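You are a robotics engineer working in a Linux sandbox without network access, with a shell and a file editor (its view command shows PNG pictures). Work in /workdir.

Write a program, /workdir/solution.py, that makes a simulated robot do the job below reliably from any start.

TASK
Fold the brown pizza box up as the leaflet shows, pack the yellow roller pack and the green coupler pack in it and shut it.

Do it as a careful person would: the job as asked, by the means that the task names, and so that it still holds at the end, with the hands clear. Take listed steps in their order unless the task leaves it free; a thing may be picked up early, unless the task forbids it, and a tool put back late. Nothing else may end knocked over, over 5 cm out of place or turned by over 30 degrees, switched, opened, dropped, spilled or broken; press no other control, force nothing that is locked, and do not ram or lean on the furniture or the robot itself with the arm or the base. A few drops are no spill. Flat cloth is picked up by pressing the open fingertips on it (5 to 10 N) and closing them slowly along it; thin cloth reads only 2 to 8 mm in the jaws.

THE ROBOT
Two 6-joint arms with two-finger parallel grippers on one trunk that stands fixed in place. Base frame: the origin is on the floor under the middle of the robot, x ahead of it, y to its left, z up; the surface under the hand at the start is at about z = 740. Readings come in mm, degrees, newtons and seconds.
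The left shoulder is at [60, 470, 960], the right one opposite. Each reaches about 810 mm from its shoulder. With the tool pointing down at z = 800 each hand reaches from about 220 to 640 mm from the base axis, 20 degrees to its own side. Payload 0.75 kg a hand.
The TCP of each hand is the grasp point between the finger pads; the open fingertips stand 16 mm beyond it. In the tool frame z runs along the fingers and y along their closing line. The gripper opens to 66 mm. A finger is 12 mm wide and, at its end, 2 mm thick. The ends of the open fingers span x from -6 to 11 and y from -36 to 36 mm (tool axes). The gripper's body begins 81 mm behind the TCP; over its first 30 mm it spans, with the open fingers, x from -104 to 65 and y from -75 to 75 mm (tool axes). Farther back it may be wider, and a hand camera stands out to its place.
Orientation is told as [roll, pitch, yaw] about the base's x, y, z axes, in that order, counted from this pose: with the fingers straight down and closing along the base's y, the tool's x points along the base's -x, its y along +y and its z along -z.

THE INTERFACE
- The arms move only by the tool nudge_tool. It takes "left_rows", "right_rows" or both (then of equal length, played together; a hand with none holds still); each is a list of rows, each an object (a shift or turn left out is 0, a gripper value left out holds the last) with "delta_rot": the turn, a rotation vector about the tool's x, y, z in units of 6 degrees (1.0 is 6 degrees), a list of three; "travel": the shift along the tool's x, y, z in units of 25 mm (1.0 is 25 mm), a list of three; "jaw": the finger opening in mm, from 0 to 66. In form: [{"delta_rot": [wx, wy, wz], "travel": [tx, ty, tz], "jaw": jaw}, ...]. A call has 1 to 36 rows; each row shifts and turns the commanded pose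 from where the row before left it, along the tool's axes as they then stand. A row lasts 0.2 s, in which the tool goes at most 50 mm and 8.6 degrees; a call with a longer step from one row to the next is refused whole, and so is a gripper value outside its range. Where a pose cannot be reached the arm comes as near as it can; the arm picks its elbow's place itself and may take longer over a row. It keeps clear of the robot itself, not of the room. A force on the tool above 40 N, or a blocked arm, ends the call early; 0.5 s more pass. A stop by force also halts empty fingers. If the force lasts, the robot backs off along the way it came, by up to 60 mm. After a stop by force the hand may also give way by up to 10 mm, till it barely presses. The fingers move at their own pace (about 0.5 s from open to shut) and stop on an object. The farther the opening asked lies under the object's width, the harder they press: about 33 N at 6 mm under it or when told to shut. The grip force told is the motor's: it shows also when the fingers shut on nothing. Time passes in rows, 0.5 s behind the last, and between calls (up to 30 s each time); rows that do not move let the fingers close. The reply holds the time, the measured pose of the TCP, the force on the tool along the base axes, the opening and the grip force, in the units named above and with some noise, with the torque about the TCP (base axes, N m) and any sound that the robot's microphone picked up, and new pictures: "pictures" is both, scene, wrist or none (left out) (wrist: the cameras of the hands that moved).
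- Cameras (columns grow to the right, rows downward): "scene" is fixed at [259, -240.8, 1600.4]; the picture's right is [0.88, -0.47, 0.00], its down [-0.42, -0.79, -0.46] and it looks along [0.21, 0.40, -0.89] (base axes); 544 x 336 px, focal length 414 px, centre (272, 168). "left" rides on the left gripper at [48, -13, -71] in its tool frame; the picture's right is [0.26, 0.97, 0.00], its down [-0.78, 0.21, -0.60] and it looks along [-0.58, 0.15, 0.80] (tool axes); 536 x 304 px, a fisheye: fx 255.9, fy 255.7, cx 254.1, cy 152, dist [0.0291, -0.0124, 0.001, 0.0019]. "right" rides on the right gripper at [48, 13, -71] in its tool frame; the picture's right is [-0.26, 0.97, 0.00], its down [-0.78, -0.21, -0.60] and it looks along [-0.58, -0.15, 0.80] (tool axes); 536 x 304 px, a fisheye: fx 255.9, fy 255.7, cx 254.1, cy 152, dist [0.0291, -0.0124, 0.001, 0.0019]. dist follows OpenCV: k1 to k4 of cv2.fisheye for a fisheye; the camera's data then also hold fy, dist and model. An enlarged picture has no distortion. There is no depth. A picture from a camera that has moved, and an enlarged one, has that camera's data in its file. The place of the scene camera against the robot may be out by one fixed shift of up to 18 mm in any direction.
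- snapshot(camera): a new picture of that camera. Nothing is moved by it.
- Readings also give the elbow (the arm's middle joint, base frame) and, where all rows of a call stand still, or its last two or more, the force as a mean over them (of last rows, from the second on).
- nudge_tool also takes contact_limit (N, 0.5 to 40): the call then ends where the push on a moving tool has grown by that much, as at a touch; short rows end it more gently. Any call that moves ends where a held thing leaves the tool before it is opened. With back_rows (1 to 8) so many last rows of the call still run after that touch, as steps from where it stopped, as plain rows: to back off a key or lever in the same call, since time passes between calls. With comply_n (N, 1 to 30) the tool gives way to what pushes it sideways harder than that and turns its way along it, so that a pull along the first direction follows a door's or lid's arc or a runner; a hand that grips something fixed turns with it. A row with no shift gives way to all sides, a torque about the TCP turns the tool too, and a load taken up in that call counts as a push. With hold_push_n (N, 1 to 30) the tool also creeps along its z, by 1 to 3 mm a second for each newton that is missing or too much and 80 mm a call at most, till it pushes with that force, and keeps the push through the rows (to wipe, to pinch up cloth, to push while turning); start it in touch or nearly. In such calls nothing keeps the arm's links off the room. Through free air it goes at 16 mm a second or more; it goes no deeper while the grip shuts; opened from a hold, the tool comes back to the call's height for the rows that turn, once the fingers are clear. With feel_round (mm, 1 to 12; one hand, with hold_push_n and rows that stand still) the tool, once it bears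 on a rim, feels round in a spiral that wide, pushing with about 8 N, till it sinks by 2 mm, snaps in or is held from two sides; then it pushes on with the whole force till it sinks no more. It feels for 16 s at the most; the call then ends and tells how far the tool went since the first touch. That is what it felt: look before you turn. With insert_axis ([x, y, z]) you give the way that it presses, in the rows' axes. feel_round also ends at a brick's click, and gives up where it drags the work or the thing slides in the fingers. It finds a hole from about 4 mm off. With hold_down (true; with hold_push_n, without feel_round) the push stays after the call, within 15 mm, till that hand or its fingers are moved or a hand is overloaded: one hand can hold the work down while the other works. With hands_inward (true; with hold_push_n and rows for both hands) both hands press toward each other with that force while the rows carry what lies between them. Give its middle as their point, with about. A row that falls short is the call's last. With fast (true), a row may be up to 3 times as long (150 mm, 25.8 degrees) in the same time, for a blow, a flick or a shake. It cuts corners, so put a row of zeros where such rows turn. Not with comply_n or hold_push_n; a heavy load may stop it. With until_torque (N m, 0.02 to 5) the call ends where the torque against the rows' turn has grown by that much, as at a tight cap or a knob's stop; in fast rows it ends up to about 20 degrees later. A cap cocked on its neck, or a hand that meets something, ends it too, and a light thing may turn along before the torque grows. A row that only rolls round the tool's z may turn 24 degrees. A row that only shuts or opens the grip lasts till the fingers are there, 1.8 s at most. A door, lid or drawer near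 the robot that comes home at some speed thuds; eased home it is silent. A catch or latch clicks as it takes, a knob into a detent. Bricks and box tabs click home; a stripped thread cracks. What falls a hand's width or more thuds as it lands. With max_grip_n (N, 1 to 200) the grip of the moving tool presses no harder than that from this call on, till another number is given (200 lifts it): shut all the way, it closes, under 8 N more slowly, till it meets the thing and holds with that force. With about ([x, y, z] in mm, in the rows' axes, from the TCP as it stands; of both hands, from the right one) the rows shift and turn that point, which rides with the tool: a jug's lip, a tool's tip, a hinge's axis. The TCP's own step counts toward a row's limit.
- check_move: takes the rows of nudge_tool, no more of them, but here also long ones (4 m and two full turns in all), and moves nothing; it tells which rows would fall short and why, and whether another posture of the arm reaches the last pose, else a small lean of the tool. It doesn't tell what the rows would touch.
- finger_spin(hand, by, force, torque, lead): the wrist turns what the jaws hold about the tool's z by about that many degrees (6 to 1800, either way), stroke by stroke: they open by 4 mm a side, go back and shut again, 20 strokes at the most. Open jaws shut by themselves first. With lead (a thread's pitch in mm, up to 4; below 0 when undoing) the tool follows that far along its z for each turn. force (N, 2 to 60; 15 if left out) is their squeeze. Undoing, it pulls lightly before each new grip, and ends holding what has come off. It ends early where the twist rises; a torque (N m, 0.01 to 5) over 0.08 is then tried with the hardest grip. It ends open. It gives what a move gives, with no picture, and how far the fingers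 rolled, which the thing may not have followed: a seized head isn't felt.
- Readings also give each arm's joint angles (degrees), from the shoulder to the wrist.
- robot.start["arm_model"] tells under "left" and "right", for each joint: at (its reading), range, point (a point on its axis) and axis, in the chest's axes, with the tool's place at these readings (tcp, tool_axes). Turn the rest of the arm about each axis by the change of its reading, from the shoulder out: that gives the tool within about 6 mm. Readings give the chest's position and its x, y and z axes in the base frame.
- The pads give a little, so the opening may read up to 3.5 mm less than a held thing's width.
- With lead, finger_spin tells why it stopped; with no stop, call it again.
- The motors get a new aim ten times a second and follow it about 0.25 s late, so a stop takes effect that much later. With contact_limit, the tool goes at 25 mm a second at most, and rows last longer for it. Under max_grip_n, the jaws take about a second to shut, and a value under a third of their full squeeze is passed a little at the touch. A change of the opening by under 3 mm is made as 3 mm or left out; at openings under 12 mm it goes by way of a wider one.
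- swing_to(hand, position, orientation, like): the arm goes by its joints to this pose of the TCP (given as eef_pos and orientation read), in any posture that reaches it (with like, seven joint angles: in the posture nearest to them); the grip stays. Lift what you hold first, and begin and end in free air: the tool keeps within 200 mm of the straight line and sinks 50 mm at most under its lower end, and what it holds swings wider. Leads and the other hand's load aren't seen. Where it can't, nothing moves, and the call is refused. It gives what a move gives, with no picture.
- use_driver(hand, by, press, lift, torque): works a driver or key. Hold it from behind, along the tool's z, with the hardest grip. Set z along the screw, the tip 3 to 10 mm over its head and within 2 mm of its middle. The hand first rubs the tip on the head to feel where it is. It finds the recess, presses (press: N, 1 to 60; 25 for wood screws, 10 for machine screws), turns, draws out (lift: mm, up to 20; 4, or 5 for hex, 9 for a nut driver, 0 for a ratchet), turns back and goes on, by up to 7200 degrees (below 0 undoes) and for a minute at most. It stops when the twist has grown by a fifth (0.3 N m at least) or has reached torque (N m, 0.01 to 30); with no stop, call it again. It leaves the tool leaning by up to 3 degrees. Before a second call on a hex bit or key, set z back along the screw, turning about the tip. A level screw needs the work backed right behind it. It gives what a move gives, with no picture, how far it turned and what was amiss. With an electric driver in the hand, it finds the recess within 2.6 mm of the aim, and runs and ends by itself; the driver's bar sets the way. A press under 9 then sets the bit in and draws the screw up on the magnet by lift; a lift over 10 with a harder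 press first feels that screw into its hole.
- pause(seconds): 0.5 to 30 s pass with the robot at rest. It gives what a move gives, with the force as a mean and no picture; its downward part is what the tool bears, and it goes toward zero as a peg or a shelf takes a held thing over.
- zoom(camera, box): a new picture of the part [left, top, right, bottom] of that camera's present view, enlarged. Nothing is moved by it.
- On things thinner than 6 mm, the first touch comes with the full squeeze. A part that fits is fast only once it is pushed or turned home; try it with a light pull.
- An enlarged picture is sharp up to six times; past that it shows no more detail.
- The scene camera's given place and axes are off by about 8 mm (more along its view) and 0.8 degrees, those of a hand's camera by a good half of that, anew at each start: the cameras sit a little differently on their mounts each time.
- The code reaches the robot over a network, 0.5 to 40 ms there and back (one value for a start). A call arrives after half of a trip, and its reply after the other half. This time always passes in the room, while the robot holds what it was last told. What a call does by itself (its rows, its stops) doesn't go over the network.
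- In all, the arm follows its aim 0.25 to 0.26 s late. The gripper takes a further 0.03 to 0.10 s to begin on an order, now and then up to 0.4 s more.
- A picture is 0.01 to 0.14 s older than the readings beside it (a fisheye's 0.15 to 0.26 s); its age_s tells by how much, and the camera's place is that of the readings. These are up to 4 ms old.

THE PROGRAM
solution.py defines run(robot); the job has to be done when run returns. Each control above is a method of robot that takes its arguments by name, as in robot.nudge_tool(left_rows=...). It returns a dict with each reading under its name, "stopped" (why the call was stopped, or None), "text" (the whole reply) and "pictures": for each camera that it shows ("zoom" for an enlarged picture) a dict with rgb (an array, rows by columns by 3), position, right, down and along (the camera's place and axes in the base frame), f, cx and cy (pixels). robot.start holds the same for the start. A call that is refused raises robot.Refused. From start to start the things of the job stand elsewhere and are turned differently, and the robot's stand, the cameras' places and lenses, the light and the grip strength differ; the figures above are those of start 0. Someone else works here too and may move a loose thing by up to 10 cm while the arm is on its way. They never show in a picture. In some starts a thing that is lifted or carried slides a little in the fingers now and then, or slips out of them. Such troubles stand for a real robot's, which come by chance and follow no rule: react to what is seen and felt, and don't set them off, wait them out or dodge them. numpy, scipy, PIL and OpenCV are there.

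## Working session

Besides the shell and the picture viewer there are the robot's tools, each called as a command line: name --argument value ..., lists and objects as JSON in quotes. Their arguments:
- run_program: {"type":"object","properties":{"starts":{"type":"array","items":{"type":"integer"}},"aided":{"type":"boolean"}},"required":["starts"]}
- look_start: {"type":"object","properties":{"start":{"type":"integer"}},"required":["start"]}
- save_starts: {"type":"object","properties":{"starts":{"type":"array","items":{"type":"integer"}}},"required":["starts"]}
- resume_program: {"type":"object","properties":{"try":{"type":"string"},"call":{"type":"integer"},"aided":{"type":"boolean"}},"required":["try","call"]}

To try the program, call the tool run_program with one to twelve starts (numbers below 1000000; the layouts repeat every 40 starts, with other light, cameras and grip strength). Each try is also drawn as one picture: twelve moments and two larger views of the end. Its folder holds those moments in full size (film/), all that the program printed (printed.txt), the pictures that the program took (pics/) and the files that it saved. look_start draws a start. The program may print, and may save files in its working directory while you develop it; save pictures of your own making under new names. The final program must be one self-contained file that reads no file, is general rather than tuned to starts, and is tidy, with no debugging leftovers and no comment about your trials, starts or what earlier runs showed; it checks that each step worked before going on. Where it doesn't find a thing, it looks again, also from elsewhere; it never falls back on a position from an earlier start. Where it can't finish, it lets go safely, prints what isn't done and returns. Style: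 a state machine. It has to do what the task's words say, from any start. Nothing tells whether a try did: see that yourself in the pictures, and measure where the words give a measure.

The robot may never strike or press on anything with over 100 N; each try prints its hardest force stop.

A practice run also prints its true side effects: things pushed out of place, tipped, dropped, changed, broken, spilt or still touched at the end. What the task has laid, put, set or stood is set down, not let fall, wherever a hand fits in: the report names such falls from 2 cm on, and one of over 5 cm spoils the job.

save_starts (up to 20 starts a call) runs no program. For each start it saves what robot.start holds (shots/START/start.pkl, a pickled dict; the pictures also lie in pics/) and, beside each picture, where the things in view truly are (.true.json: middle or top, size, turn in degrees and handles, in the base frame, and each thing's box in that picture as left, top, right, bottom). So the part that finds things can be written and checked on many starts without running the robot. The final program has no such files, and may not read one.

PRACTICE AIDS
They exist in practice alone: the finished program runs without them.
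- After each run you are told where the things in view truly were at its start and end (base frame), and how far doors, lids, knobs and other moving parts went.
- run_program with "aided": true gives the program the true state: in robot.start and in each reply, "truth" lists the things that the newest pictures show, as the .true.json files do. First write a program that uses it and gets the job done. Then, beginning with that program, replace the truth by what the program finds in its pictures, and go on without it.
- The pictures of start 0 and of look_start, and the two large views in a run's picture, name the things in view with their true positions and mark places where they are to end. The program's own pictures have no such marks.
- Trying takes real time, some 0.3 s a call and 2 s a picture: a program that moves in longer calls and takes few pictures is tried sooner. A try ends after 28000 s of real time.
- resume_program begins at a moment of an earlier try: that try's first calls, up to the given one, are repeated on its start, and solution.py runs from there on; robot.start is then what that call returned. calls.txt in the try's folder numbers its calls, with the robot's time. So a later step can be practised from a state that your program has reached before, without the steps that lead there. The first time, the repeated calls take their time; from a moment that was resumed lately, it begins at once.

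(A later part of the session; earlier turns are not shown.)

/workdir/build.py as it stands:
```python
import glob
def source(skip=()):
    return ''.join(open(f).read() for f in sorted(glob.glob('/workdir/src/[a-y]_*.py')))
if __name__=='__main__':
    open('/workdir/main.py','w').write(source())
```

```bash
cd /workdir && cat src/f_moves.py
```

```text
# ---------------------------------------------------------------- the hand's shape

def block(xs, ys, zs):
    return np.array(list(product(xs, ys, zs)), float)


def faces(corners):
    return np.unique(ConvexHull(corners).equations.round(4), axis=0)


FINGER = np.vstack([block((-1.6, 10), (0, 2), (TIP_Z,)), block((-27, 27), (6.5, 30), (-59,)),
                    block((-27, 27), (8, 42), (-81,))])
BODY = [block((-28, 28), (-52, 52), (-81, -130)), block((-104, -28), (-24, 24), (-95, -135)),
        block((28, 65), (-30, 30), (-60, -100)), block((-40, 40), (-35, 35), (-130, -240))]
FINGER_FACES, BODY_FACES = faces(FINGER), [faces(part) for part in BODY]
BODY_POINTS = np.unique([(a + b) / 2 for part in BODY for a, b in product(part, part) if (a != b).sum() < 2], axis=0)


def outside(planes, points):
    """About how far points are from a convex solid."""
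    return (points @ planes[:, :3].T + planes[:, 3]).max(axis=-1)


def from_fingers(points, gap):
    return outside(FINGER_FACES, np.stack([points[..., 0], abs(points[..., 1]) - gap / 2, points[..., 2]], axis=-1))


def from_body(points):
    return np.min([outside(planes, points) for planes in BODY_FACES], axis=0)


def hand_points(gap):
    finger = np.vstack([FINGER, (FINGER[:4] + FINGER[4:8]) / 2]) + Y * gap / 2
    return np.vstack([BODY_POINTS, finger, finger * [1, -1, 1]])


def standing(point, attitude, y=0.0):
    """The tool pose in which the lower corner of tip(y) is at the height of a point, and its middle over it."""
    return tool_at(np.asarray(point) + Z * TIP_HALF * abs(attitude[2, 0]), attitude, y)


def touching(box, panel, spot, attitude, gap, y):
    """The tool pose in which the finger at y just touches a panel's outer face, with its end over a spot."""
    pose = box.local[panel]
    normal = -pose[:3, 2]
    across = abs(normal @ attitude[:3, 0]) * TIP_HALF + CARD / 2
    start = tool_at(apply(pose, spot) + across * normal, attitude, y)
    face = apply(invert(start) @ pose, FACES[panel] - Z * CARD / 2)
    backs = np.arange(0.0, 45, 1.5)
    points = face - backs[:, None, None] * (normal @ attitude[:3, :3])
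    inside = (from_fingers(points, gap) < 0) & (points[..., 1] * y >= 0)
    back = backs[inside.any(axis=1)].max(initial=-1.0) + 1.0
    return shift(*back * normal) @ start, back


# ---------------------------------------------------------------- moves, in the box frame

def shapes(box, creases, stations, size):
    """The box at small steps along stations, each a row of angles for some creases."""
    rows = [np.array(stations[0], float)]
    for station in stations[1:]:
        start = rows[-1]
        count = max(1, int(np.ceil(abs(station - start).sum() / size)))
        rows += [start + (station - start) * (k + 1) / count for k in range(count)]
    return [box.folded(dict(zip(creases, row))) for row in rows]


class Move:
    """One way for a hand to do something: keys of (tool pose, opening, shape of the box), the first in free air."""

    touches = ()        # the panels that the fingers may touch
    footing = ()        # points that have to be over the table
    pushes = None       # a point and a direction, where the move pushes the blank along the table
    cost = 0.0

    def __init__(self, keys):
        self.keys = keys

    @cached_property
    def checks(self):
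        return self.keys[:2] + self.keys[:1:-max(1, len(self.keys) // 6)][::-1]

    @cached_property
    def poses(self):
        return np.array([pose for pose, _, _ in self.checks])

    @cached_property
    def points(self):
        return np.vstack([apply(pose, hand_points(gap)) for pose, gap, _ in self.checks])

    @cached_property
    def crowding(self):
        """A cost for coming near the table, or near card that is not to be touched."""
        least = min(apply(pose, BODY_POINTS)[:, 2].min() for pose in self.poses) - 6
        for pose, gap, box in self.checks:
            raised = box.cloud[:, 2] > 6
            points = apply(invert(pose), box.cloud[raised])
            others = points[~np.isin(FACE_OWNER[raised], self.touches)]
            least = min(least, from_body(points).min(initial=99) - 2, from_fingers(others, gap).min(initial=99))
        return 2 * max(0.0, 13 - least) if least > 3 else np.inf


class Prop(Move):
    """Both open fingertips pressed on the floor, to hold the blank or to slide it."""

    def __init__(self, box, x, y, heading, lean):
        self.spot = np.array([x, y, CARD])
        attitude = turn(Z, heading) @ turn(Y, lean) @ DOWN
        self.footing = [self.spot + s * attitude[:3, 1] * OPEN / 2 for s in (-1, 1)]
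        self.cost = abs(lean) / 12
        super().__init__([(standing(self.spot + height * Z, attitude), OPEN, box) for height in (70, 1)])

    @classmethod
    def all(cls, box):
        props = [cls(box, *choice) for choice in
                 product((-40, 0, 40), (-55, -25, 25, 55), range(0, 360, 30), (0, 18, -18, 32, -32))]
        return [prop for prop in props if (np.abs(prop.footing)[:, :2] < (SIDE - 10, FRONT - 8)).all()]


class Lift(Move):
    """The outer pad takes a lying panel by its edge and raises it, with the chain of panels that it ends.

    With one corner of the fingertip pressed against the edge, the finger rocks over onto its other corner.
    That lifts the edge by a few millimetres, enough for the second corner to turn in under it.
    """

    ROLL, YAW = -8.0, 10.0

    def __init__(self, chain, edge, depth, roll, way, along, rock, flip, keep=1.0):
        outward = PANELS[chain[-1]][1]
        axis = np.cross(outward, Z)
        self.flip, self.touches = flip, chain

        def attitude(lean, yaw, roll=self.ROLL):
            heading = np.arctan2(-outward[0], outward[1]) / RAD + 90 * (1 - flip)
            return turn(Z, yaw) @ turn(axis, roll) @ turn(outward, lean) @ turn(Z, heading) @ DOWN

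        def under_edge(box):
            """The fingertip's place, the last panel's slope, the tool's roll and the way that the edge goes."""
            slope = sum(box[name] for name in chain)
            rolled = np.interp(slope, (10, 35), (self.ROLL, roll))
            corner = apply(box.local[chain[-1]], edge * outward + along * abs(axis) - Z * CARD / 2)
            pad = max(slope, 85 + rolled)
            point = corner - np.interp(slope, (0, 77), (4, depth)) * (cos(pad) * outward + sin(pad) * Z)
            point[2] = max(point[2], 0)
            return point, slope, rolled, unit(np.cross(axis, corner - PANELS[chain[0]][2] * outward))

        start, _, rolled, _ = under_edge(way[0])
        self.lying = start[2] < 5
        self.outward, self.pushes = outward, (start, outward)
        yaw = self.YAW * np.sign(rock)
        if self.lying:
            start[2] = 0
            self.footing = [start - 2 * outward, start + 14 * outward]
            down = standing(start + 7 * outward, attitude(0, yaw), flip * OPEN / 2)
            self.rocking = [standing(start + height * Z, attitude(*turns), flip * OPEN / 2) for height, *turns in
                            ((0, 0, yaw), (0, rock / 2, yaw), (0, rock, yaw), (0, rock, -yaw / 2), (6, rock, -yaw / 2))]
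        else:
            down = standing(start + 12 * outward, attitude(keep * rock, 0, rolled), flip * OPEN / 2)
        keys = [(shift(*10 * outward + 60 * Z) @ down, OPEN, way[0]), (down, OPEN, way[0])]
        self.forces, self.onward = [0 * Z, 0 * Z], [Z, Z]
        for box in way:
            point, slope, rolled, onward = under_edge(box)
            if self.lying and point[2] < 7:
                continue
            gap = np.interp(slope, (25, 75), (OPEN, 30))
            early = np.interp(point[2], (10, 35), (1, 0)) if self.lying and slope < 90 else 0.0
            turned = attitude(rock * (keep + early * (1 - keep)), -early * yaw / 2, rolled)
            keys.append((standing(point, turned, flip * gap / 2), gap, box))
            needed = CREASE_MOMENT / (edge - PANELS[chain[0]][2]) * min(1.0, box[chain[0]] / 14)
            hugging = np.interp(point[2], (8, 20, 45), (9, 4, 0)) if slope < 90 else 0.0
            self.forces.append(needed * onward + hugging * np.cross(axis, onward))
            self.onward.append(onward)
        super().__init__(keys)


class Sweep(Move):
    """The shut fingertips push a standing panel round."""

    def __init__(self, panel, spot, way, attitude):
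        self.touches = (panel,)
        touches = [touching(box, panel, spot, attitude, 0.0, 0.0) for box in way]
        beside = shift(*-12 * way[0].local[panel][:3, 2]) @ touches[0][0]
        self.cost = max(back for _, back in touches) / 3
        super().__init__([(shift(z=55) @ beside, 0.0, way[0]), (beside, 0.0, way[0])]
                         + [(pose, 0.0, box) for (pose, _), box in zip(touches, way)])


class Curl(Move):
    """The inner finger folds a panel over and down, till the jaws pinch it against the wall that it hangs from."""

    def __init__(self, chain, spot, way, lean, flip):
        wall, panel = chain[0], chain[-1]
        self.touches = chain
        outward = PANELS[wall][1]
        upright = way[-1].local[wall] @ turn(np.cross(outward, Z), -90)
        upright[:3, 3] = 0
        heading = np.arctan2(-outward[0], outward[1]) / RAD + 90 * (1 - flip)
        attitude = upright @ turn(outward, lean) @ turn(Z, heading) @ DOWN
        keys = []
        for box in way:
            pose, _ = touching(box, panel, spot, attitude, OPEN, -flip * OPEN / 2)
            end = apply(pose, tip(-flip * OPEN / 2))
            span = apply(invert(way[-1].local[wall]), end)[2] + CARD / 2
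            folded = sum(box[name] for name in chain[1:])
            gap = min(OPEN, abs(span) + np.interp(folded, (70, 105, 140), (60, 16, 0)))
            keys.append((tool_at(end, attitude, -flip * gap / 2), gap, box))
        beside = shift(*-12 * way[0].local[panel][:3, 2]) @ keys[0][0]
        super().__init__([(beside @ shift(z=-45), OPEN, way[0]), (beside, OPEN, way[0])] + keys)


class Carry(Move):
    """The jaws grip a panel by its faces and take it along."""

    def __init__(self, panel, spot, heading, flip, way, touches=()):
        self.touches = (panel, *touches)
        inward = -apply(turn(Z, heading), X)
        grasp = np.eye(4)
        grasp[:3, :3] = np.c_[np.cross(flip * Z, inward), flip * Z, inward]
        grasp = tool_at(spot, grasp)
        first = way[0].local[panel] @ grasp
        super().__init__([(first @ shift(z=-55), 36.0, way[0]), (first, 36.0, way[0])]
                         + [(box.local[panel] @ grasp, CARD, box) for box in way])
```

```bash
cd /workdir && cat src/g_job.py
```

```text
# ---------------------------------------------------------------- the room

class Room:
    """How high things stand around the work, and where the table is, on a grid."""

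    CELL, CORNER, SIZE = 10.0, np.array([-100.0, -800.0]), (110, 180)

    def __init__(self):
        self.x, self.y = self.CORNER[:, None, None] + (np.indices(self.SIZE) + 0.5) * self.CELL
        self.table = self.x > 255
        self.floor_things = np.zeros(self.SIZE, bool)
        self.heights = np.where(self.x < 190, 110.0, -99.0)

    def at(self, grid, points):
        cells = np.clip((points[..., :2] - self.CORNER) / self.CELL, 0, np.array(self.SIZE) - 1).astype(int)
        return grid[cells[..., 0], cells[..., 1]]

    def hits(self, points):
        return (points[..., 2] - TABLE < self.at(self.heights, points)).any(axis=-1)


def frames_of(places):
    return np.array([shift(x, y, TABLE) @ turn(Z, yaw) for x, y, yaw in places])


def carried(frames, points):
    """Points of the box frame in each of many frames."""
    return np.asarray(points) @ frames[:, :3, :3].swapaxes(1, 2) + frames[:, None, :3, 3]


# ---------------------------------------------------------------- the job

def note(*words):
    pass


def overfold(angle):
    """How far a crease has to be held for a while, so that it springs back to an angle."""
    return (angle + 4.5) / 0.63


def springs_to(angle):
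    return max(0.0, 0.63 * angle - 4.5)


class Job:
    def __init__(self, robot):
        self.link = Link(robot)
        self.arms = [Arm(self.link, name) for name in ("left", "right")]
        self.sight = Sight(self.link, self.arms)
        self.room = Room()
        self.box = None

    def other(self, arm):
        return self.arms[arm is self.arms[0]]

    # ------------------------------------------------------------ planning

    def rate(self, arm, moves, frames):
        """The cost of each move for an arm, with the box in each of some frames."""
        costs = np.full((len(frames), len(moves)), np.inf)
        for k, move in enumerate(moves):
            cost = arm.strain(frames[:, None] @ move.poses)
            able = np.flatnonzero(np.isfinite(cost))
            if len(able) and np.isfinite(move.crowding):
                free = ~self.room.hits(carried(frames[able], move.points[move.points[:, 2] < 330]))
                if len(move.footing):
                    free &= self.room.at(self.room.table, carried(frames[able], move.footing)).all(axis=1)
                costs[able[free], k] = cost[able[free]] + move.crowding + move.cost
        return costs

    @staticmethod
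    def pairing(work, hold, side):
        """The cost of a move and a hold together; side is 1 if the left hand works."""
        pose, gap, box = hold.keys[-1]
        points = apply(invert(pose), np.vstack([work.points] + [
            shape.cloud[np.isin(FACE_OWNER, work.touches)][::3] for _, _, shape in work.checks[2:]]))
        apart = min(from_body(points).min(), from_fingers(points, gap).min())
        wrists = work.poses[:, :3, 3] - HAND * work.poses[:, :3, 2]
        crossing = (side * (wrists - apply(pose, -HAND * Z))[:, 1]).min()
        if apart < 12 or crossing < 20:
            return np.inf
        lever = abs(np.cross(work.pushes[0] - hold.spot, work.pushes[1])[2]) if work.pushes else 0.0
        return max(0, 35 - apart) + max(0, 120 - crossing) / 8 + lever / 8

    def places(self):
        """Where the box may be slid to, nearest first, and the cost of taking it there."""
        here = self.box.values[:3]
        grid = np.array(list(product(np.arange(260, 521, 10), np.arange(70, 261, 10), [here[2]])), float)
        costs = 8 + np.linalg.norm((grid - here) * (1, 1, 3), axis=1) / 20
        order = np.argsort(costs)
        return np.vstack([here, grid[order]]), np.r_[0, costs[order]]

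    def plan(self, works, holds, patience=0.0):
        """The best place for the box, arm, move and hold; patience favours leaving the box where it is."""
        places, detours = self.places()
        detours[1:] += patience
        best, pairs = (np.inf,), {}
        for first, last in zip([0, *range(1, len(places), 250)], [*range(1, len(places), 250), len(places)]):
            if detours[first] >= best[0]:
                break
            frames = frames_of(places[first:last])
            for arm in self.arms:
                work_costs = self.rate(arm, works, frames) + detours[first:last, None]
                open_places = np.flatnonzero(work_costs.min(axis=1) < best[0])
                if not len(open_places):
                    continue
                work_costs = work_costs[open_places]
                hold_costs = self.rate(self.other(arm), holds, frames[open_places])
                totals = (work_costs[:, :, None] + hold_costs[:, None, :]) if holds else work_costs[:, :, None]
                bounds = totals.min(axis=0)
                for w, h in zip(*np.unravel_index(np.argsort(bounds, axis=None), bounds.shape)):
                    if bounds[w, h] >= best[0]:
                        break
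                    if (arm, w, h) not in pairs:
                        pairs[arm, w, h] = self.pairing(works[w], holds[h], -arm.side) if holds else 0.0
                    if bounds[w, h] + pairs[arm, w, h] < best[0]:
                        place = places[first + open_places[totals[:, w, h].argmin()]]
                        best = (bounds[w, h] + pairs[arm, w, h], place, arm, works[w], holds[h] if holds else None)
        note("plan", self, best)
        if not np.isfinite(best[0]):
            raise Failure("the hands cannot reach it")
        return best[1:]

    def clearance(self, arm, path, gap):
        """How near a hand comes to the box, the other hand and the room along a path of joint angles."""
        other = self.other(arm)
        cloud = self.box.cloud[self.box.cloud[:, 2] > 6]
        things = np.vstack([apply(self.box.frame(), cloud), apply(other.goal(), hand_points(other.jaw))])
        least = np.inf
        for pose in map(arm.forward, path):
            points = apply(invert(pose), things)
            least = min(least, from_body(points).min(), from_fingers(points, gap).min())
            hand = apply(pose, hand_points(gap))
            if self.room.hits(hand) or hand[:, 2].min() < TABLE + 5:
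                least = min(least, 0.0)
        return least

    def travel(self, arm, pose, gap=OPEN):
        """Take a hand to a pose by the lowest way that keeps clear of everything."""
        end, rest = arm.inverse(pose), arm.inverse(arm.rest_pose())
        if not np.isfinite(end).all():
            raise Failure(f"the {arm.name} hand cannot reach far enough")
        widest, tried = max(gap, arm.jaw), []
        wanted = min(25.0, self.clearance(arm, [arm.aim, end], widest) - 2)
        for stops, height in product(([end], [rest, end]), (100, 160, 230, 300)):
            path = [q for a, b in zip([arm.aim, *stops], stops) for q in arm.route(a, b, height)]
            if np.isfinite(path).all():
                tried.append((self.clearance(arm, path, widest), path))
                if tried[-1][0] >= wanted:
                    break
        arm.travel(max(tried, key=lambda item: item[0])[1], gap)

    # ------------------------------------------------------------ looking

    def locate(self):
        """Find the box anew, wherever near it has gone."""
        self.box, _ = find_box(self.sight.overview(), self.box, 150, 30)
        self.look({"x": 5.0, "y": 5.0})

    def look(self, spreads={}, hands=()):
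        """Bring the model of the box up to date."""
        points = np.vstack(self.box.outlines())
        views = [self.sight.close_up(points, 8)] + [self.sight.from_hand(arm) for arm in hands]
        self.box, fitting = self.sight.track(self.box, {"x": 3.0, "y": 3.0, "yaw": 2.0, **spreads}, views)
        note("look", self, views, fitting)

    # ------------------------------------------------------------ doing

    def way(self, keys):
        frame = self.box.frame()
        return [(frame @ pose, gap) for pose, gap, _ in keys]

    def approach(self, arm, move):
        self.travel(arm, *self.way(move.keys)[0])

    def press(self, arm, prop, push=20.0, against=0 * Z):
        self.approach(arm, prop)
        pose, _ = self.way(prop.keys)[1]
        arm.move(shift(z=10) @ pose, mm=20)
        arm.settle()
        arm.move(pose, mm=4)
        arm.move(pose, push=-push * Z, rest=1)
        if against.any():
            arm.move(pose, push=self.box.frame()[:3, :3] @ against - push * Z)

    def lift_off(self, arm):
        arm.move(arm.goal())
        arm.move([shift(z=height) @ arm.goal() for height in (8, 16, 70)], mm=18)

    def park(self, arm):
        self.travel(arm, arm.rest_pose())

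    def slide(self, place):
        frames = frames_of([self.box.values[:3], (self.box.values[:3] + place) / 2, place])
        props = Prop.all(self.box)
        costs = np.array([self.rate(arm, props, frames).max(axis=0) for arm in self.arms])
        heading = unit(frames[0, :3, :3].T @ (frames[2] - frames[0])[:3, 3])
        costs += [np.linalg.norm(prop.spot) / 30 + 6 * abs(heading @ prop.poses[1, :3, 1]) for prop in props]
        a, k = np.unravel_index(costs.argmin(), costs.shape)
        if not np.isfinite(costs[a, k]):
            raise Failure("the blank cannot be slid to where the hands reach it")
        arm, (pose, _, _) = self.arms[a], props[k].keys[-1]
        self.press(arm, props[k], 15)
        way = [frame @ pose for frame in frames]
        drag = unit((way[-1] - way[0])[:3, 3]) * min(1.0, np.linalg.norm((way[-1] - way[0])[:3, 3]) / 10)
        arm.move(way, mm=8, degrees=2.5, push=15 * (0.5 * drag - Z), rest=1)
        note("slid", self, arm, props[k].spot, props[k].cost * 12, round(abs(drag @ way[0][:3, 1]), 1))
        self.box = self.box.placed(*place)
        self.lift_off(arm)
        self.park(arm)

    def play(self, arm, move, first, last, push=(0, 0, 0), **options):
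        """Go through a move's keys from one to another."""
        numbers = np.arange(first, last + np.sign(last - first + 0.5), np.sign(last - first + 0.5)).astype(int)
        way, push = self.way(move.keys), np.broadcast_to(push, (len(move.keys), 3))
        for part in np.array_split(numbers, min(len(numbers), STEPS[0])):
            done = arm.move([way[k] for k in part], push=push[part], **options)
            note("play", self, arm, {n: round(move.keys[part[-1]][2][n]) for n in move.touches if n in CREASES})
            if not done:
                return False
        return True

    def insist(self, arm, move, most, at=0.0, stride=4, **options):
        """Go through a move's keys and dwell at the last, pushing as much more as it takes to keep up with them."""
        way, axes, more = self.way(move.keys), self.box.frame()[:3, :3], 0.0
        last = len(way) - 1
        for start in [*range(2, last + 1, stride)] + [last] * 5:
            part = range(start, min(last + 1, start + stride))
            pushes = [axes @ (move.forces[k] + more * move.onward[k]) for k in part]
            arm.move([way[k] for k in part], push=pushes, at=at, rest=2 * (start == last), **options)
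            note("insist", self, arm, {n: round(move.keys[part[-1]][2][n]) for n in move.touches if n in CREASES}, more)
            onward = axes @ move.onward[part[-1]]
            more = np.clip(more + 0.7 * (arm.lag(at) @ onward) / (onward @ arm.softness(at) @ onward), -3, most)

    def give_back(self, arm, move, creases, margin=-5):
        """Follow the card back as it springs; returns the last key."""
        last = len(move.keys) - 1
        self.box = self.box.folded({name: max(self.box[name], springs_to(move.keys[last][2][name])) for name in creases})
        rest = sum(self.box[name] for name in creases)
        key = max([2] + [k for k in range(2, last) if sum(move.keys[k][2][name] for name in creases) < rest + margin])
        arm.move(self.way(move.keys)[last:key - 1:-1], mm=12, degrees=6)
        return key

    def catch(self, arm, move):
        """Put the fingertip on the table, push it against the edge and rock it in under."""
        frame, at = self.box.frame(), move.flip * OPEN / 2
        down, inward = self.way(move.keys)[1][0], -frame[:3, :3] @ move.outward
        arm.move(shift(z=10) @ down, mm=20)
        arm.settle()
        arm.move(down, mm=4)
        arm.move(down, push=-6 * Z, at=at, rest=1)
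        note('down', self, arm)
        H = PARAM["H"]
        arm.move(frame @ move.rocking[0], mm=2, push=9 * inward - 5 * Z, at=at, rest=1)
        note("edge", self, arm)
        arm.move([frame @ pose for pose in move.rocking[1:3]], degrees=2.5, push=H * inward - 4 * Z, at=at)
        note("rock", self, arm)
        given = np.clip((apply(arm.pose(), tip(at)) - apply(arm.goal(), tip(at))) @ inward, -2, 7)
        self.box = self.box.placed(*self.box.values[:2] + given * inward[:2], self.box["yaw"])
        arm.move(self.box.frame() @ move.rocking[3], degrees=2.5, push=H * inward - PARAM["press"] * Z, at=at)
        note("yaw", self, arm)
        arm.move(self.box.frame() @ move.rocking[4], mm=1.5, push=PARAM["lift"] * inward, at=at)
        note("up", self, arm)

    def lift(self, arm, move):
        self.approach(arm, move)
        if move.lying:
            self.catch(arm, move)
        else:
            self.play(arm, move, 1, 1, mm=12)
            arm.settle()
        frame = self.box.frame()
        self.insist(arm, move, 9, move.flip * OPEN / 2, mm=6)
        self.give_back(arm, move, move.touches)
        along = frame[:3, :3] @ self.box.local[move.touches[-1]][:3, :3] @ move.outward
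        clear = shift(*45 * along) @ arm.goal()
        arm.move([clear, shift(z=20) @ clear], mm=12)

    def sweep(self, arm, move):
        self.approach(arm, move)
        self.play(arm, move, 1, 1, mm=18)
        arm.settle(2.0)
        self.play(arm, move, 2, len(move.keys) - 1, mm=8)
        self.give_back(arm, move, move.touches)
        arm.move(shift(z=55) @ arm.goal(), mm=14)

    def curl(self, arm, move, squeeze):
        self.approach(arm, move)
        self.play(arm, move, 1, 1, mm=18)
        arm.settle(2.0)
        self.play(arm, move, 2, len(move.keys) - 1, mm=7, max_grip_n=30)
        if squeeze:
            arm.grip(0, rows=6)
        self.link.call("pause", seconds=5)
        note("pinched", self, arm)
        arm.grip(40, max_grip_n=200)
        arm.move(arm.goal() @ shift(z=-70), mm=14)

    def carry(self, arm, move, creases):
        self.approach(arm, move)
        self.play(arm, move, 1, 1, mm=14)
        arm.settle(2.0)
        arm.grip(0, rows=5, max_grip_n=25)
        note("gripped", self, arm)
        move.keys[2:] = [(pose, 0.0, box) for pose, _, box in move.keys[2:]]
        self.play(arm, move, 2, len(move.keys) - 1, mm=12, degrees=6)
        self.link.call("pause", seconds=5)
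        self.give_back(arm, move, creases, 15)
        arm.grip(36, max_grip_n=200)
        arm.move(arm.goal() @ shift(z=-55), mm=14)


STEPS = [1]
PARAM = dict(H=11, press=3, lift=9, counter=5)
```

```bash
cd /workdir && cat lab.py steps.py solution.py
```

```text
"""development wrapper: logging, truth, checkpoints"""
import sys, os, pickle, time, traceback, glob
sys.path.insert(0,'/workdir')
import numpy as np, cv2
import build
open('/workdir/main.py','w').write(build.source()) if open('/workdir/main.py').read()!=build.source() else None
import main as M
np.set_printoptions(precision=1,suppress=True,linewidth=220)
F=None
def log(*a):
    global F
    if F is None: F=open('log.txt','w')
    print(*[round(float(x),1) if isinstance(x,(float,np.floating)) else x for x in a],file=F,flush=True)
def short(n):
    n=n.replace('brown pizza box','').strip().replace('left','near').replace('right','far').replace(' side',' wall').replace('lid wing','wing')
    return {'':'box','front wall':'front','wall top':'top','inner wall':'inner','back wall':'back','lid flap':'flap'}.get(n,n)
def abbr(k): return ''.join(w[0] for w in k.split()).upper()+('g' if 'wing' in k else '') if ' ' in k else k
class Spy:
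    def __init__(s,robot,n=0):
        s.r=robot; s.start=robot.start; s.Refused=robot.Refused; s.n=n; s.T={}; s.fresh={}; s.time=robot.start.get('time',0); s.note(robot.start); s.pics=0
    def note(s,r):
        if r.get('truth'):
            s.fresh={short(t['name']):t for t in r['truth']}; s.T.update(s.fresh)
        s.time=r.get('time',s.time)
    def __getattr__(s,name):
        f=getattr(s.r,name)
        def g(**k):
            r=f(**k); s.n+=1; s.note(r)
            extra=[l for l in r['text'].split('\n') if l and not l.startswith(('left_','right_','chest','time','left joints','right joints','stops so far'))]
            if extra and name not in('zoom','snapshot'): log('  !',s.n,name,' | '.join(extra)[:260])
            return r
        return g
    def box(s):
        b=M.Box(); t=s.T['box']; nom={'near wall':(-91.5,0),'far wall':(91.5,0),'back':(0,81.6),'front':(0,-81.6)}
        nm=[k for k in nom if k in s.fresh]
        A=np.array([(0,0)]+[nom[k] for k in nm],float); B=np.array([t['centre'][:2]]+[s.fresh[k]['pivot'][:2] for k in nm])
        yaw=np.angle(np.sum(((B-B.mean(0))@[1,1j])*((A-A.mean(0))@[1,1j]).conj()))/M.RAD if len(nm)>1 else t['yaw']
        b.values[:2]=B.mean(0)-M.turn(M.Z,yaw)[:2,:2]@A.mean(0); b.values[2]=yaw
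        for k in M.CREASES:
            if k in s.T: b.values[b.NAMES.index(k)]=s.T[k]['now']
        return b
    def angles(s,names=None): return ' '.join(f"{abbr(k)}={s.T[k]['now']:.{int(abs(s.T[k]['now'])<9)}f}" for k in names or M.CREASES if k in s.T and (names or abs(s.T[k]['now'])>1.5))+(f" tilt={s.T['box']['tilt']}" if s.T.get('box',{}).get('tilt') else '')
def mark(job,name):
    job.__dict__.pop('places',0) if 0 else None; keep=job.__dict__.pop('places',None); spy=job.link.robot; job.link.robot=None; st=job.link.state; job.link.state={k:v for k,v in st.items() if k!='pictures'}
    pickle.dump(dict(job=job,n=spy.n,T=spy.T,start={k:v for k,v in spy.start.items()}),open(f'mark_{name}.pkl','wb'))
    job.__dict__.update({'places':keep} if keep else {}); job.link.robot=spy; job.link.state=st; log('MARK',name,spy.n,'t',spy.time)
def restore(robot,run,name):
    d=pickle.load(open(glob.glob(f'/workdir/runs/{run}_*/mark_{name}.pkl')[0],'rb')); job=d['job']
    spy=Spy(robot,d['n']); spy.T={**d['T'],**spy.T}; spy.start=d['start']; job.link.robot=spy
    if 'left_eef_pos' in robot.start: job.link.state=robot.start
    return job
def overlay(view,box,name=None,pose=None):
    im=np.ascontiguousarray(view.rgb[...,::-1].astype(np.uint8))
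    for o in box.outlines():
        cv2.polylines(im,[np.round(np.clip(view.project(o,pose)-0.5,-2000,2000)*16).astype(np.int32)],True,(255,80,0),1,cv2.LINE_AA,4)
    if name: cv2.imwrite(name+'.png',im)
    return im
def guard(f,*a):
    try: f(*a)
    except Exception: log(traceback.format_exc()); print('FAILED',traceback.format_exc()[-300:])
CNT=[0]
def note(tag,job,*a):
    spy=job.link.robot
    if tag=='look':
        views,fit=a; CNT[0]+=1
        for k,v in enumerate(views): overlay(v,job.box,f'ov{spy.n:03d}_{k}')
        est=' '.join(f"{abbr(k)}={job.box[k]:.0f}±{d:.1f}" for k,d in job.sight.doubts.items() if k in M.CREASES)
        if 'box' in spy.T: tb=spy.box(); log(spy.n,'look',job.box.values[:3],'err',job.box.values[:3]-tb.values[:3],'fit',fit,est,'|',spy.angles())
        else: log(spy.n,'look',job.box.values[:3],'fit',fit,est)
        return
    if tag=='plan':
        b=a[0]; log('plan',b[0],*([b[1],b[2].name,getattr(b[3],'tag',None),'crowd',b[3].crowding,'hold',b[4].spot[:2] if b[4] else None,b[4].cost*12 if b[4] else None] if len(b)>1 else [])); return
    if a and isinstance(a[0],M.Arm):
        arm=a[0]; P=M.invert(job.box.frame())@arm.pose(); g=arm.gap(); rest=[x for x in a[1:] if not hasattr(x,'key_poses')]
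        if PEEK[0]: v=job.sight.close_up(np.vstack([M.apply(arm.pose(),[[0,0,0]]),M.apply(job.box.frame(),[[0,0,0]])]),40); cv2.imwrite(f'pk{spy.n:03d}.png',v.rgb[...,::-1].astype(np.uint8))
        log(' ',spy.n,tag,'e',np.round((P-M.invert(job.box.frame())@arm.goal())[:3,3]).astype(int),'g',round(g),'F',round(np.linalg.norm(arm.force())),*[list(r.values()) if isinstance(r,dict) else r for r in rest],'|',spy.angles(job.watch) if PEEK[0] else '')
    else: log(spy.n,tag,*a)
PEEK=[False]
M.note=note
def rejob(j):
    job=M.Job.__new__(M.Job); job.__dict__.update(j.__dict__); job.room=M.Room(); job.box=M.Box(job.box.values); [setattr(a,'trim',np.zeros(6)) for a in job.arms if a.trim[1]<-0.5]; return job

def tagd(cls,fixed,choices,f=lambda *c:c):
    out=[]
    for c in choices: m=cls(*fixed,*f(*c)); m.tag=c; out.append(m)
    return out
def truly(job,spreads={}):
    job.look(spreads); t=job.link.robot.box(); job.box=M.Box(np.r_[job.box.values[:3],t.values[3:]])
def step(job,name,make,do,watch,hold=True,spreads=None):
    job.watch=watch; log('==',name,'t',job.link.robot.time)
    for k in range(3):
        place,arm,work,prop=job.plan(make(job.box),M.Prop.all(job.box) if hold else [],patience=10*k)
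        if np.allclose(place,job.box.values[:3]): break
        job.slide(place); log('  want',place); job.locate(); truly(job)
    other=job.other(arm)
    if hold: job.press(other,prop,against=M.PARAM['counter']*work.outward if isinstance(work,M.Lift) else 0*M.Z); truly(job)
    do(arm,work); job.park(arm)
    if hold: job.lift_off(other); job.park(other)
    truly(job,spreads or {k:30 for k in watch}); mark(job,name.replace(' ','_'))
from lab import *
from main import *
def walls(job,side,to=146):
    c=side+' wall'
    step(job,c,lambda b:tagd(Lift,([c],SIDE+WALL,12,-8,shapes(b,[c],[[b[c]],[to]],6)),product((-55,-20,20,55),(-28,28),(-1,1))),job.lift,[c,side+' front ear',side+' back ear','front','back'])
def ear(job,side,end):
    s=dict(SIDES)[side]; e=-1 if end=='front' else 1; c=f'{side} {end} ear'
    atts=[(0,0,y) for y in range(0,360,45)]+list(product(range(0,360,45),(15,30),range(0,360,45)))
    step(job,c,lambda b:tagd(Sweep,(c,np.array([s*(SIDE+31),e*(EAR+38),0]),shapes(b,[c],[[b[c]],[135]],15)),atts,lambda *c:[leaning(*c)]),job.sweep,[c,side+' wall'])
FR=['front','top','inner']; BK=['back','lid','flap']
def now(b,ch): return [b[k] for k in ch]
def front(job):
    step(job,'front',lambda b:liftmoves(b,'front'),job.lift,FR+["far wall","near wall","far front ear","near front ear"])
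def curl(job):
    step(job,'curl',lambda b:tagd(Curl,(FR,np.array([0,-INNER-30,0]),shapes(b,FR,[now(b,FR),(88,38,38),(90,65,65),(90,90,90)],12)),product((0,-15,15,-28,28),(-1,1))),lambda a,m:(job.curl(a,m,True),setattr(job,'box',job.box.folded(dict.fromkeys(FR,90)))),FR+['far front ear','near front ear'])
def lidlift(job):
    step(job,'lidlift',lambda b:tagd(Lift,(BK,FLAP+FLAP_LENGTH,4,-20,shapes(b,BK,[now(b,BK),(6,4,25),(35,18,30)],4)),product((-35,0,35),(-28,28),(-1,1))),job.lift,BK)
def back(job):
    step(job,'back',lambda b:tagd(Carry,('flap',),product((-30,0,30),(60,90,120),(-1,1)),lambda x,h,f:(np.array([x,FLAP+25,0]),h,f,shapes(b,BK,[now(b,BK),(90,5,10)],8))),lambda a,m:job.carry(a,m,['back']),BK)
def wing(job,side):
    s=dict(SIDES)[side]; c=side+' wing'
    step(job,c,lambda b:tagd(Carry,(c,),product((20,30,40,55),(-1,1)),lambda t,f:(np.array([s*(WING+27),252,0]),90-s*t,f,shapes(b,[c],[[b[c]],[135]],12))),lambda a,m:job.carry(a,m,[c]),[c]+BK)
def flap(job):
    step(job,'flap',lambda b:tagd(Carry,('flap',),product((-30,0,30),(70,90,110),(-1,1),(30,42)),lambda x,h,f,k:(np.array([x,FLAP+27,0]),h,f,shapes(b,BK,[now(b,BK),(k,0,115)],12))),lambda a,m:job.carry(a,m,['flap']),BK)

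def ear2(job,side,end,to=140):
    s=dict(SIDES)[side]; e=-1 if end=='front' else 1; c=f'{side} {end} ear'; w=side+' wall'
    def make(b):
        way=shapes(b,[w,c],[now(b,[w,c]),(86,max(b[c],40)),(86,to)],12)
        return tagd(Carry,(c,),product((0,-15,15,-30,30),(-1,1)),lambda t,f:(np.array([s*(SIDE+31),e*(EAR+36),0]),90-90*s+t,f,way,(w,)))
    step(job,c,make,lambda a,m:job.carry(a,m,[c]),[c,w])

def liftmoves(b,c):
    if 'wall' in c: return tagd(Lift,([c],SIDE+WALL,12,-8,shapes(b,[c],[[b[c]],[146]],6)),product((-55,-20,20,55),(-28,28),(-1,1)))
    if c=='front': return tagd(Lift,(FR,INNER_EDGE,4,-25,shapes(b,FR,[now(b,FR),(14,12,11),(30,17,13),(95,17,13)],6)),product((-15,15),(-28,28),(-1,1),(0,0.4)))
    return tagd(Lift,(BK,FLAP+FLAP_LENGTH,4,-20,shapes(b,BK,[now(b,BK),(6,4,25),(35,18,30)],4)),product((-35,0,35),(-28,28),(-1,1)))
def trial(job,c,params,keep=lambda m:True):
    import lab
    spy=job.link.robot; job.box=job.box.folded({k:0 for k in CREASES if job.box[k]<4})
    job.places=lambda: (job.box.values[None,:3],np.zeros(1))
    moves=[m for m in liftmoves(job.box,c) if keep(m)]
    try: place,arm,work,prop=job.plan(moves,Prop.all(job.box))
    except Failure: return
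    other=job.other(arm); job.press(other,prop,against=5*work.outward); line=[]
    def nt(tag,job,*a):
        if tag in('edge','rock','yaw','up'):
            at=work.flip*33; e=job.box.frame()[:3,:3].T@(apply(arm.pose(),tip(at))-apply(arm.goal(),tip(at)))
            job.sight.close_up(np.vstack(job.box.outlines())); b=spy.box()
            z=apply(b.local[work.touches[-1]],RIM_POINT[RIM_OWNER==list(PANELS).index(work.touches[-1])])[:,2].max()-1.5
            line.append(f"{tag} in{-e@work.outward:3.0f} z{e[2]:3.0f} edge{z:5.1f}")
    M.note=nt
    for p in params:
        PARAM.update(p); job.look(); before=job.box.values[:3].copy(); line.clear(); job.approach(arm,work); job.catch(arm,work)
        arm.move(arm.goal()); arm.move(shift(*job.box.frame()[:3,:3]@(15*work.outward+15*Z))@arm.goal()); arm.move(shift(z=30)@arm.goal(),mm=15)
        job.look(); log('  ',p,' | '.join(line),'moved',job.box.values[:3]-before)
    M.note=lab.note; job.park(arm); job.lift_off(other); job.park(other); truly(job)
import sys; sys.path.insert(0,'/workdir')
from steps import *
def run(robot): guard(body,robot)
def body(robot):
    job=rejob(restore(robot,'036','near_back_ear')); PEEK[0]=True; STEPS[0]=1
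    front(job)
```

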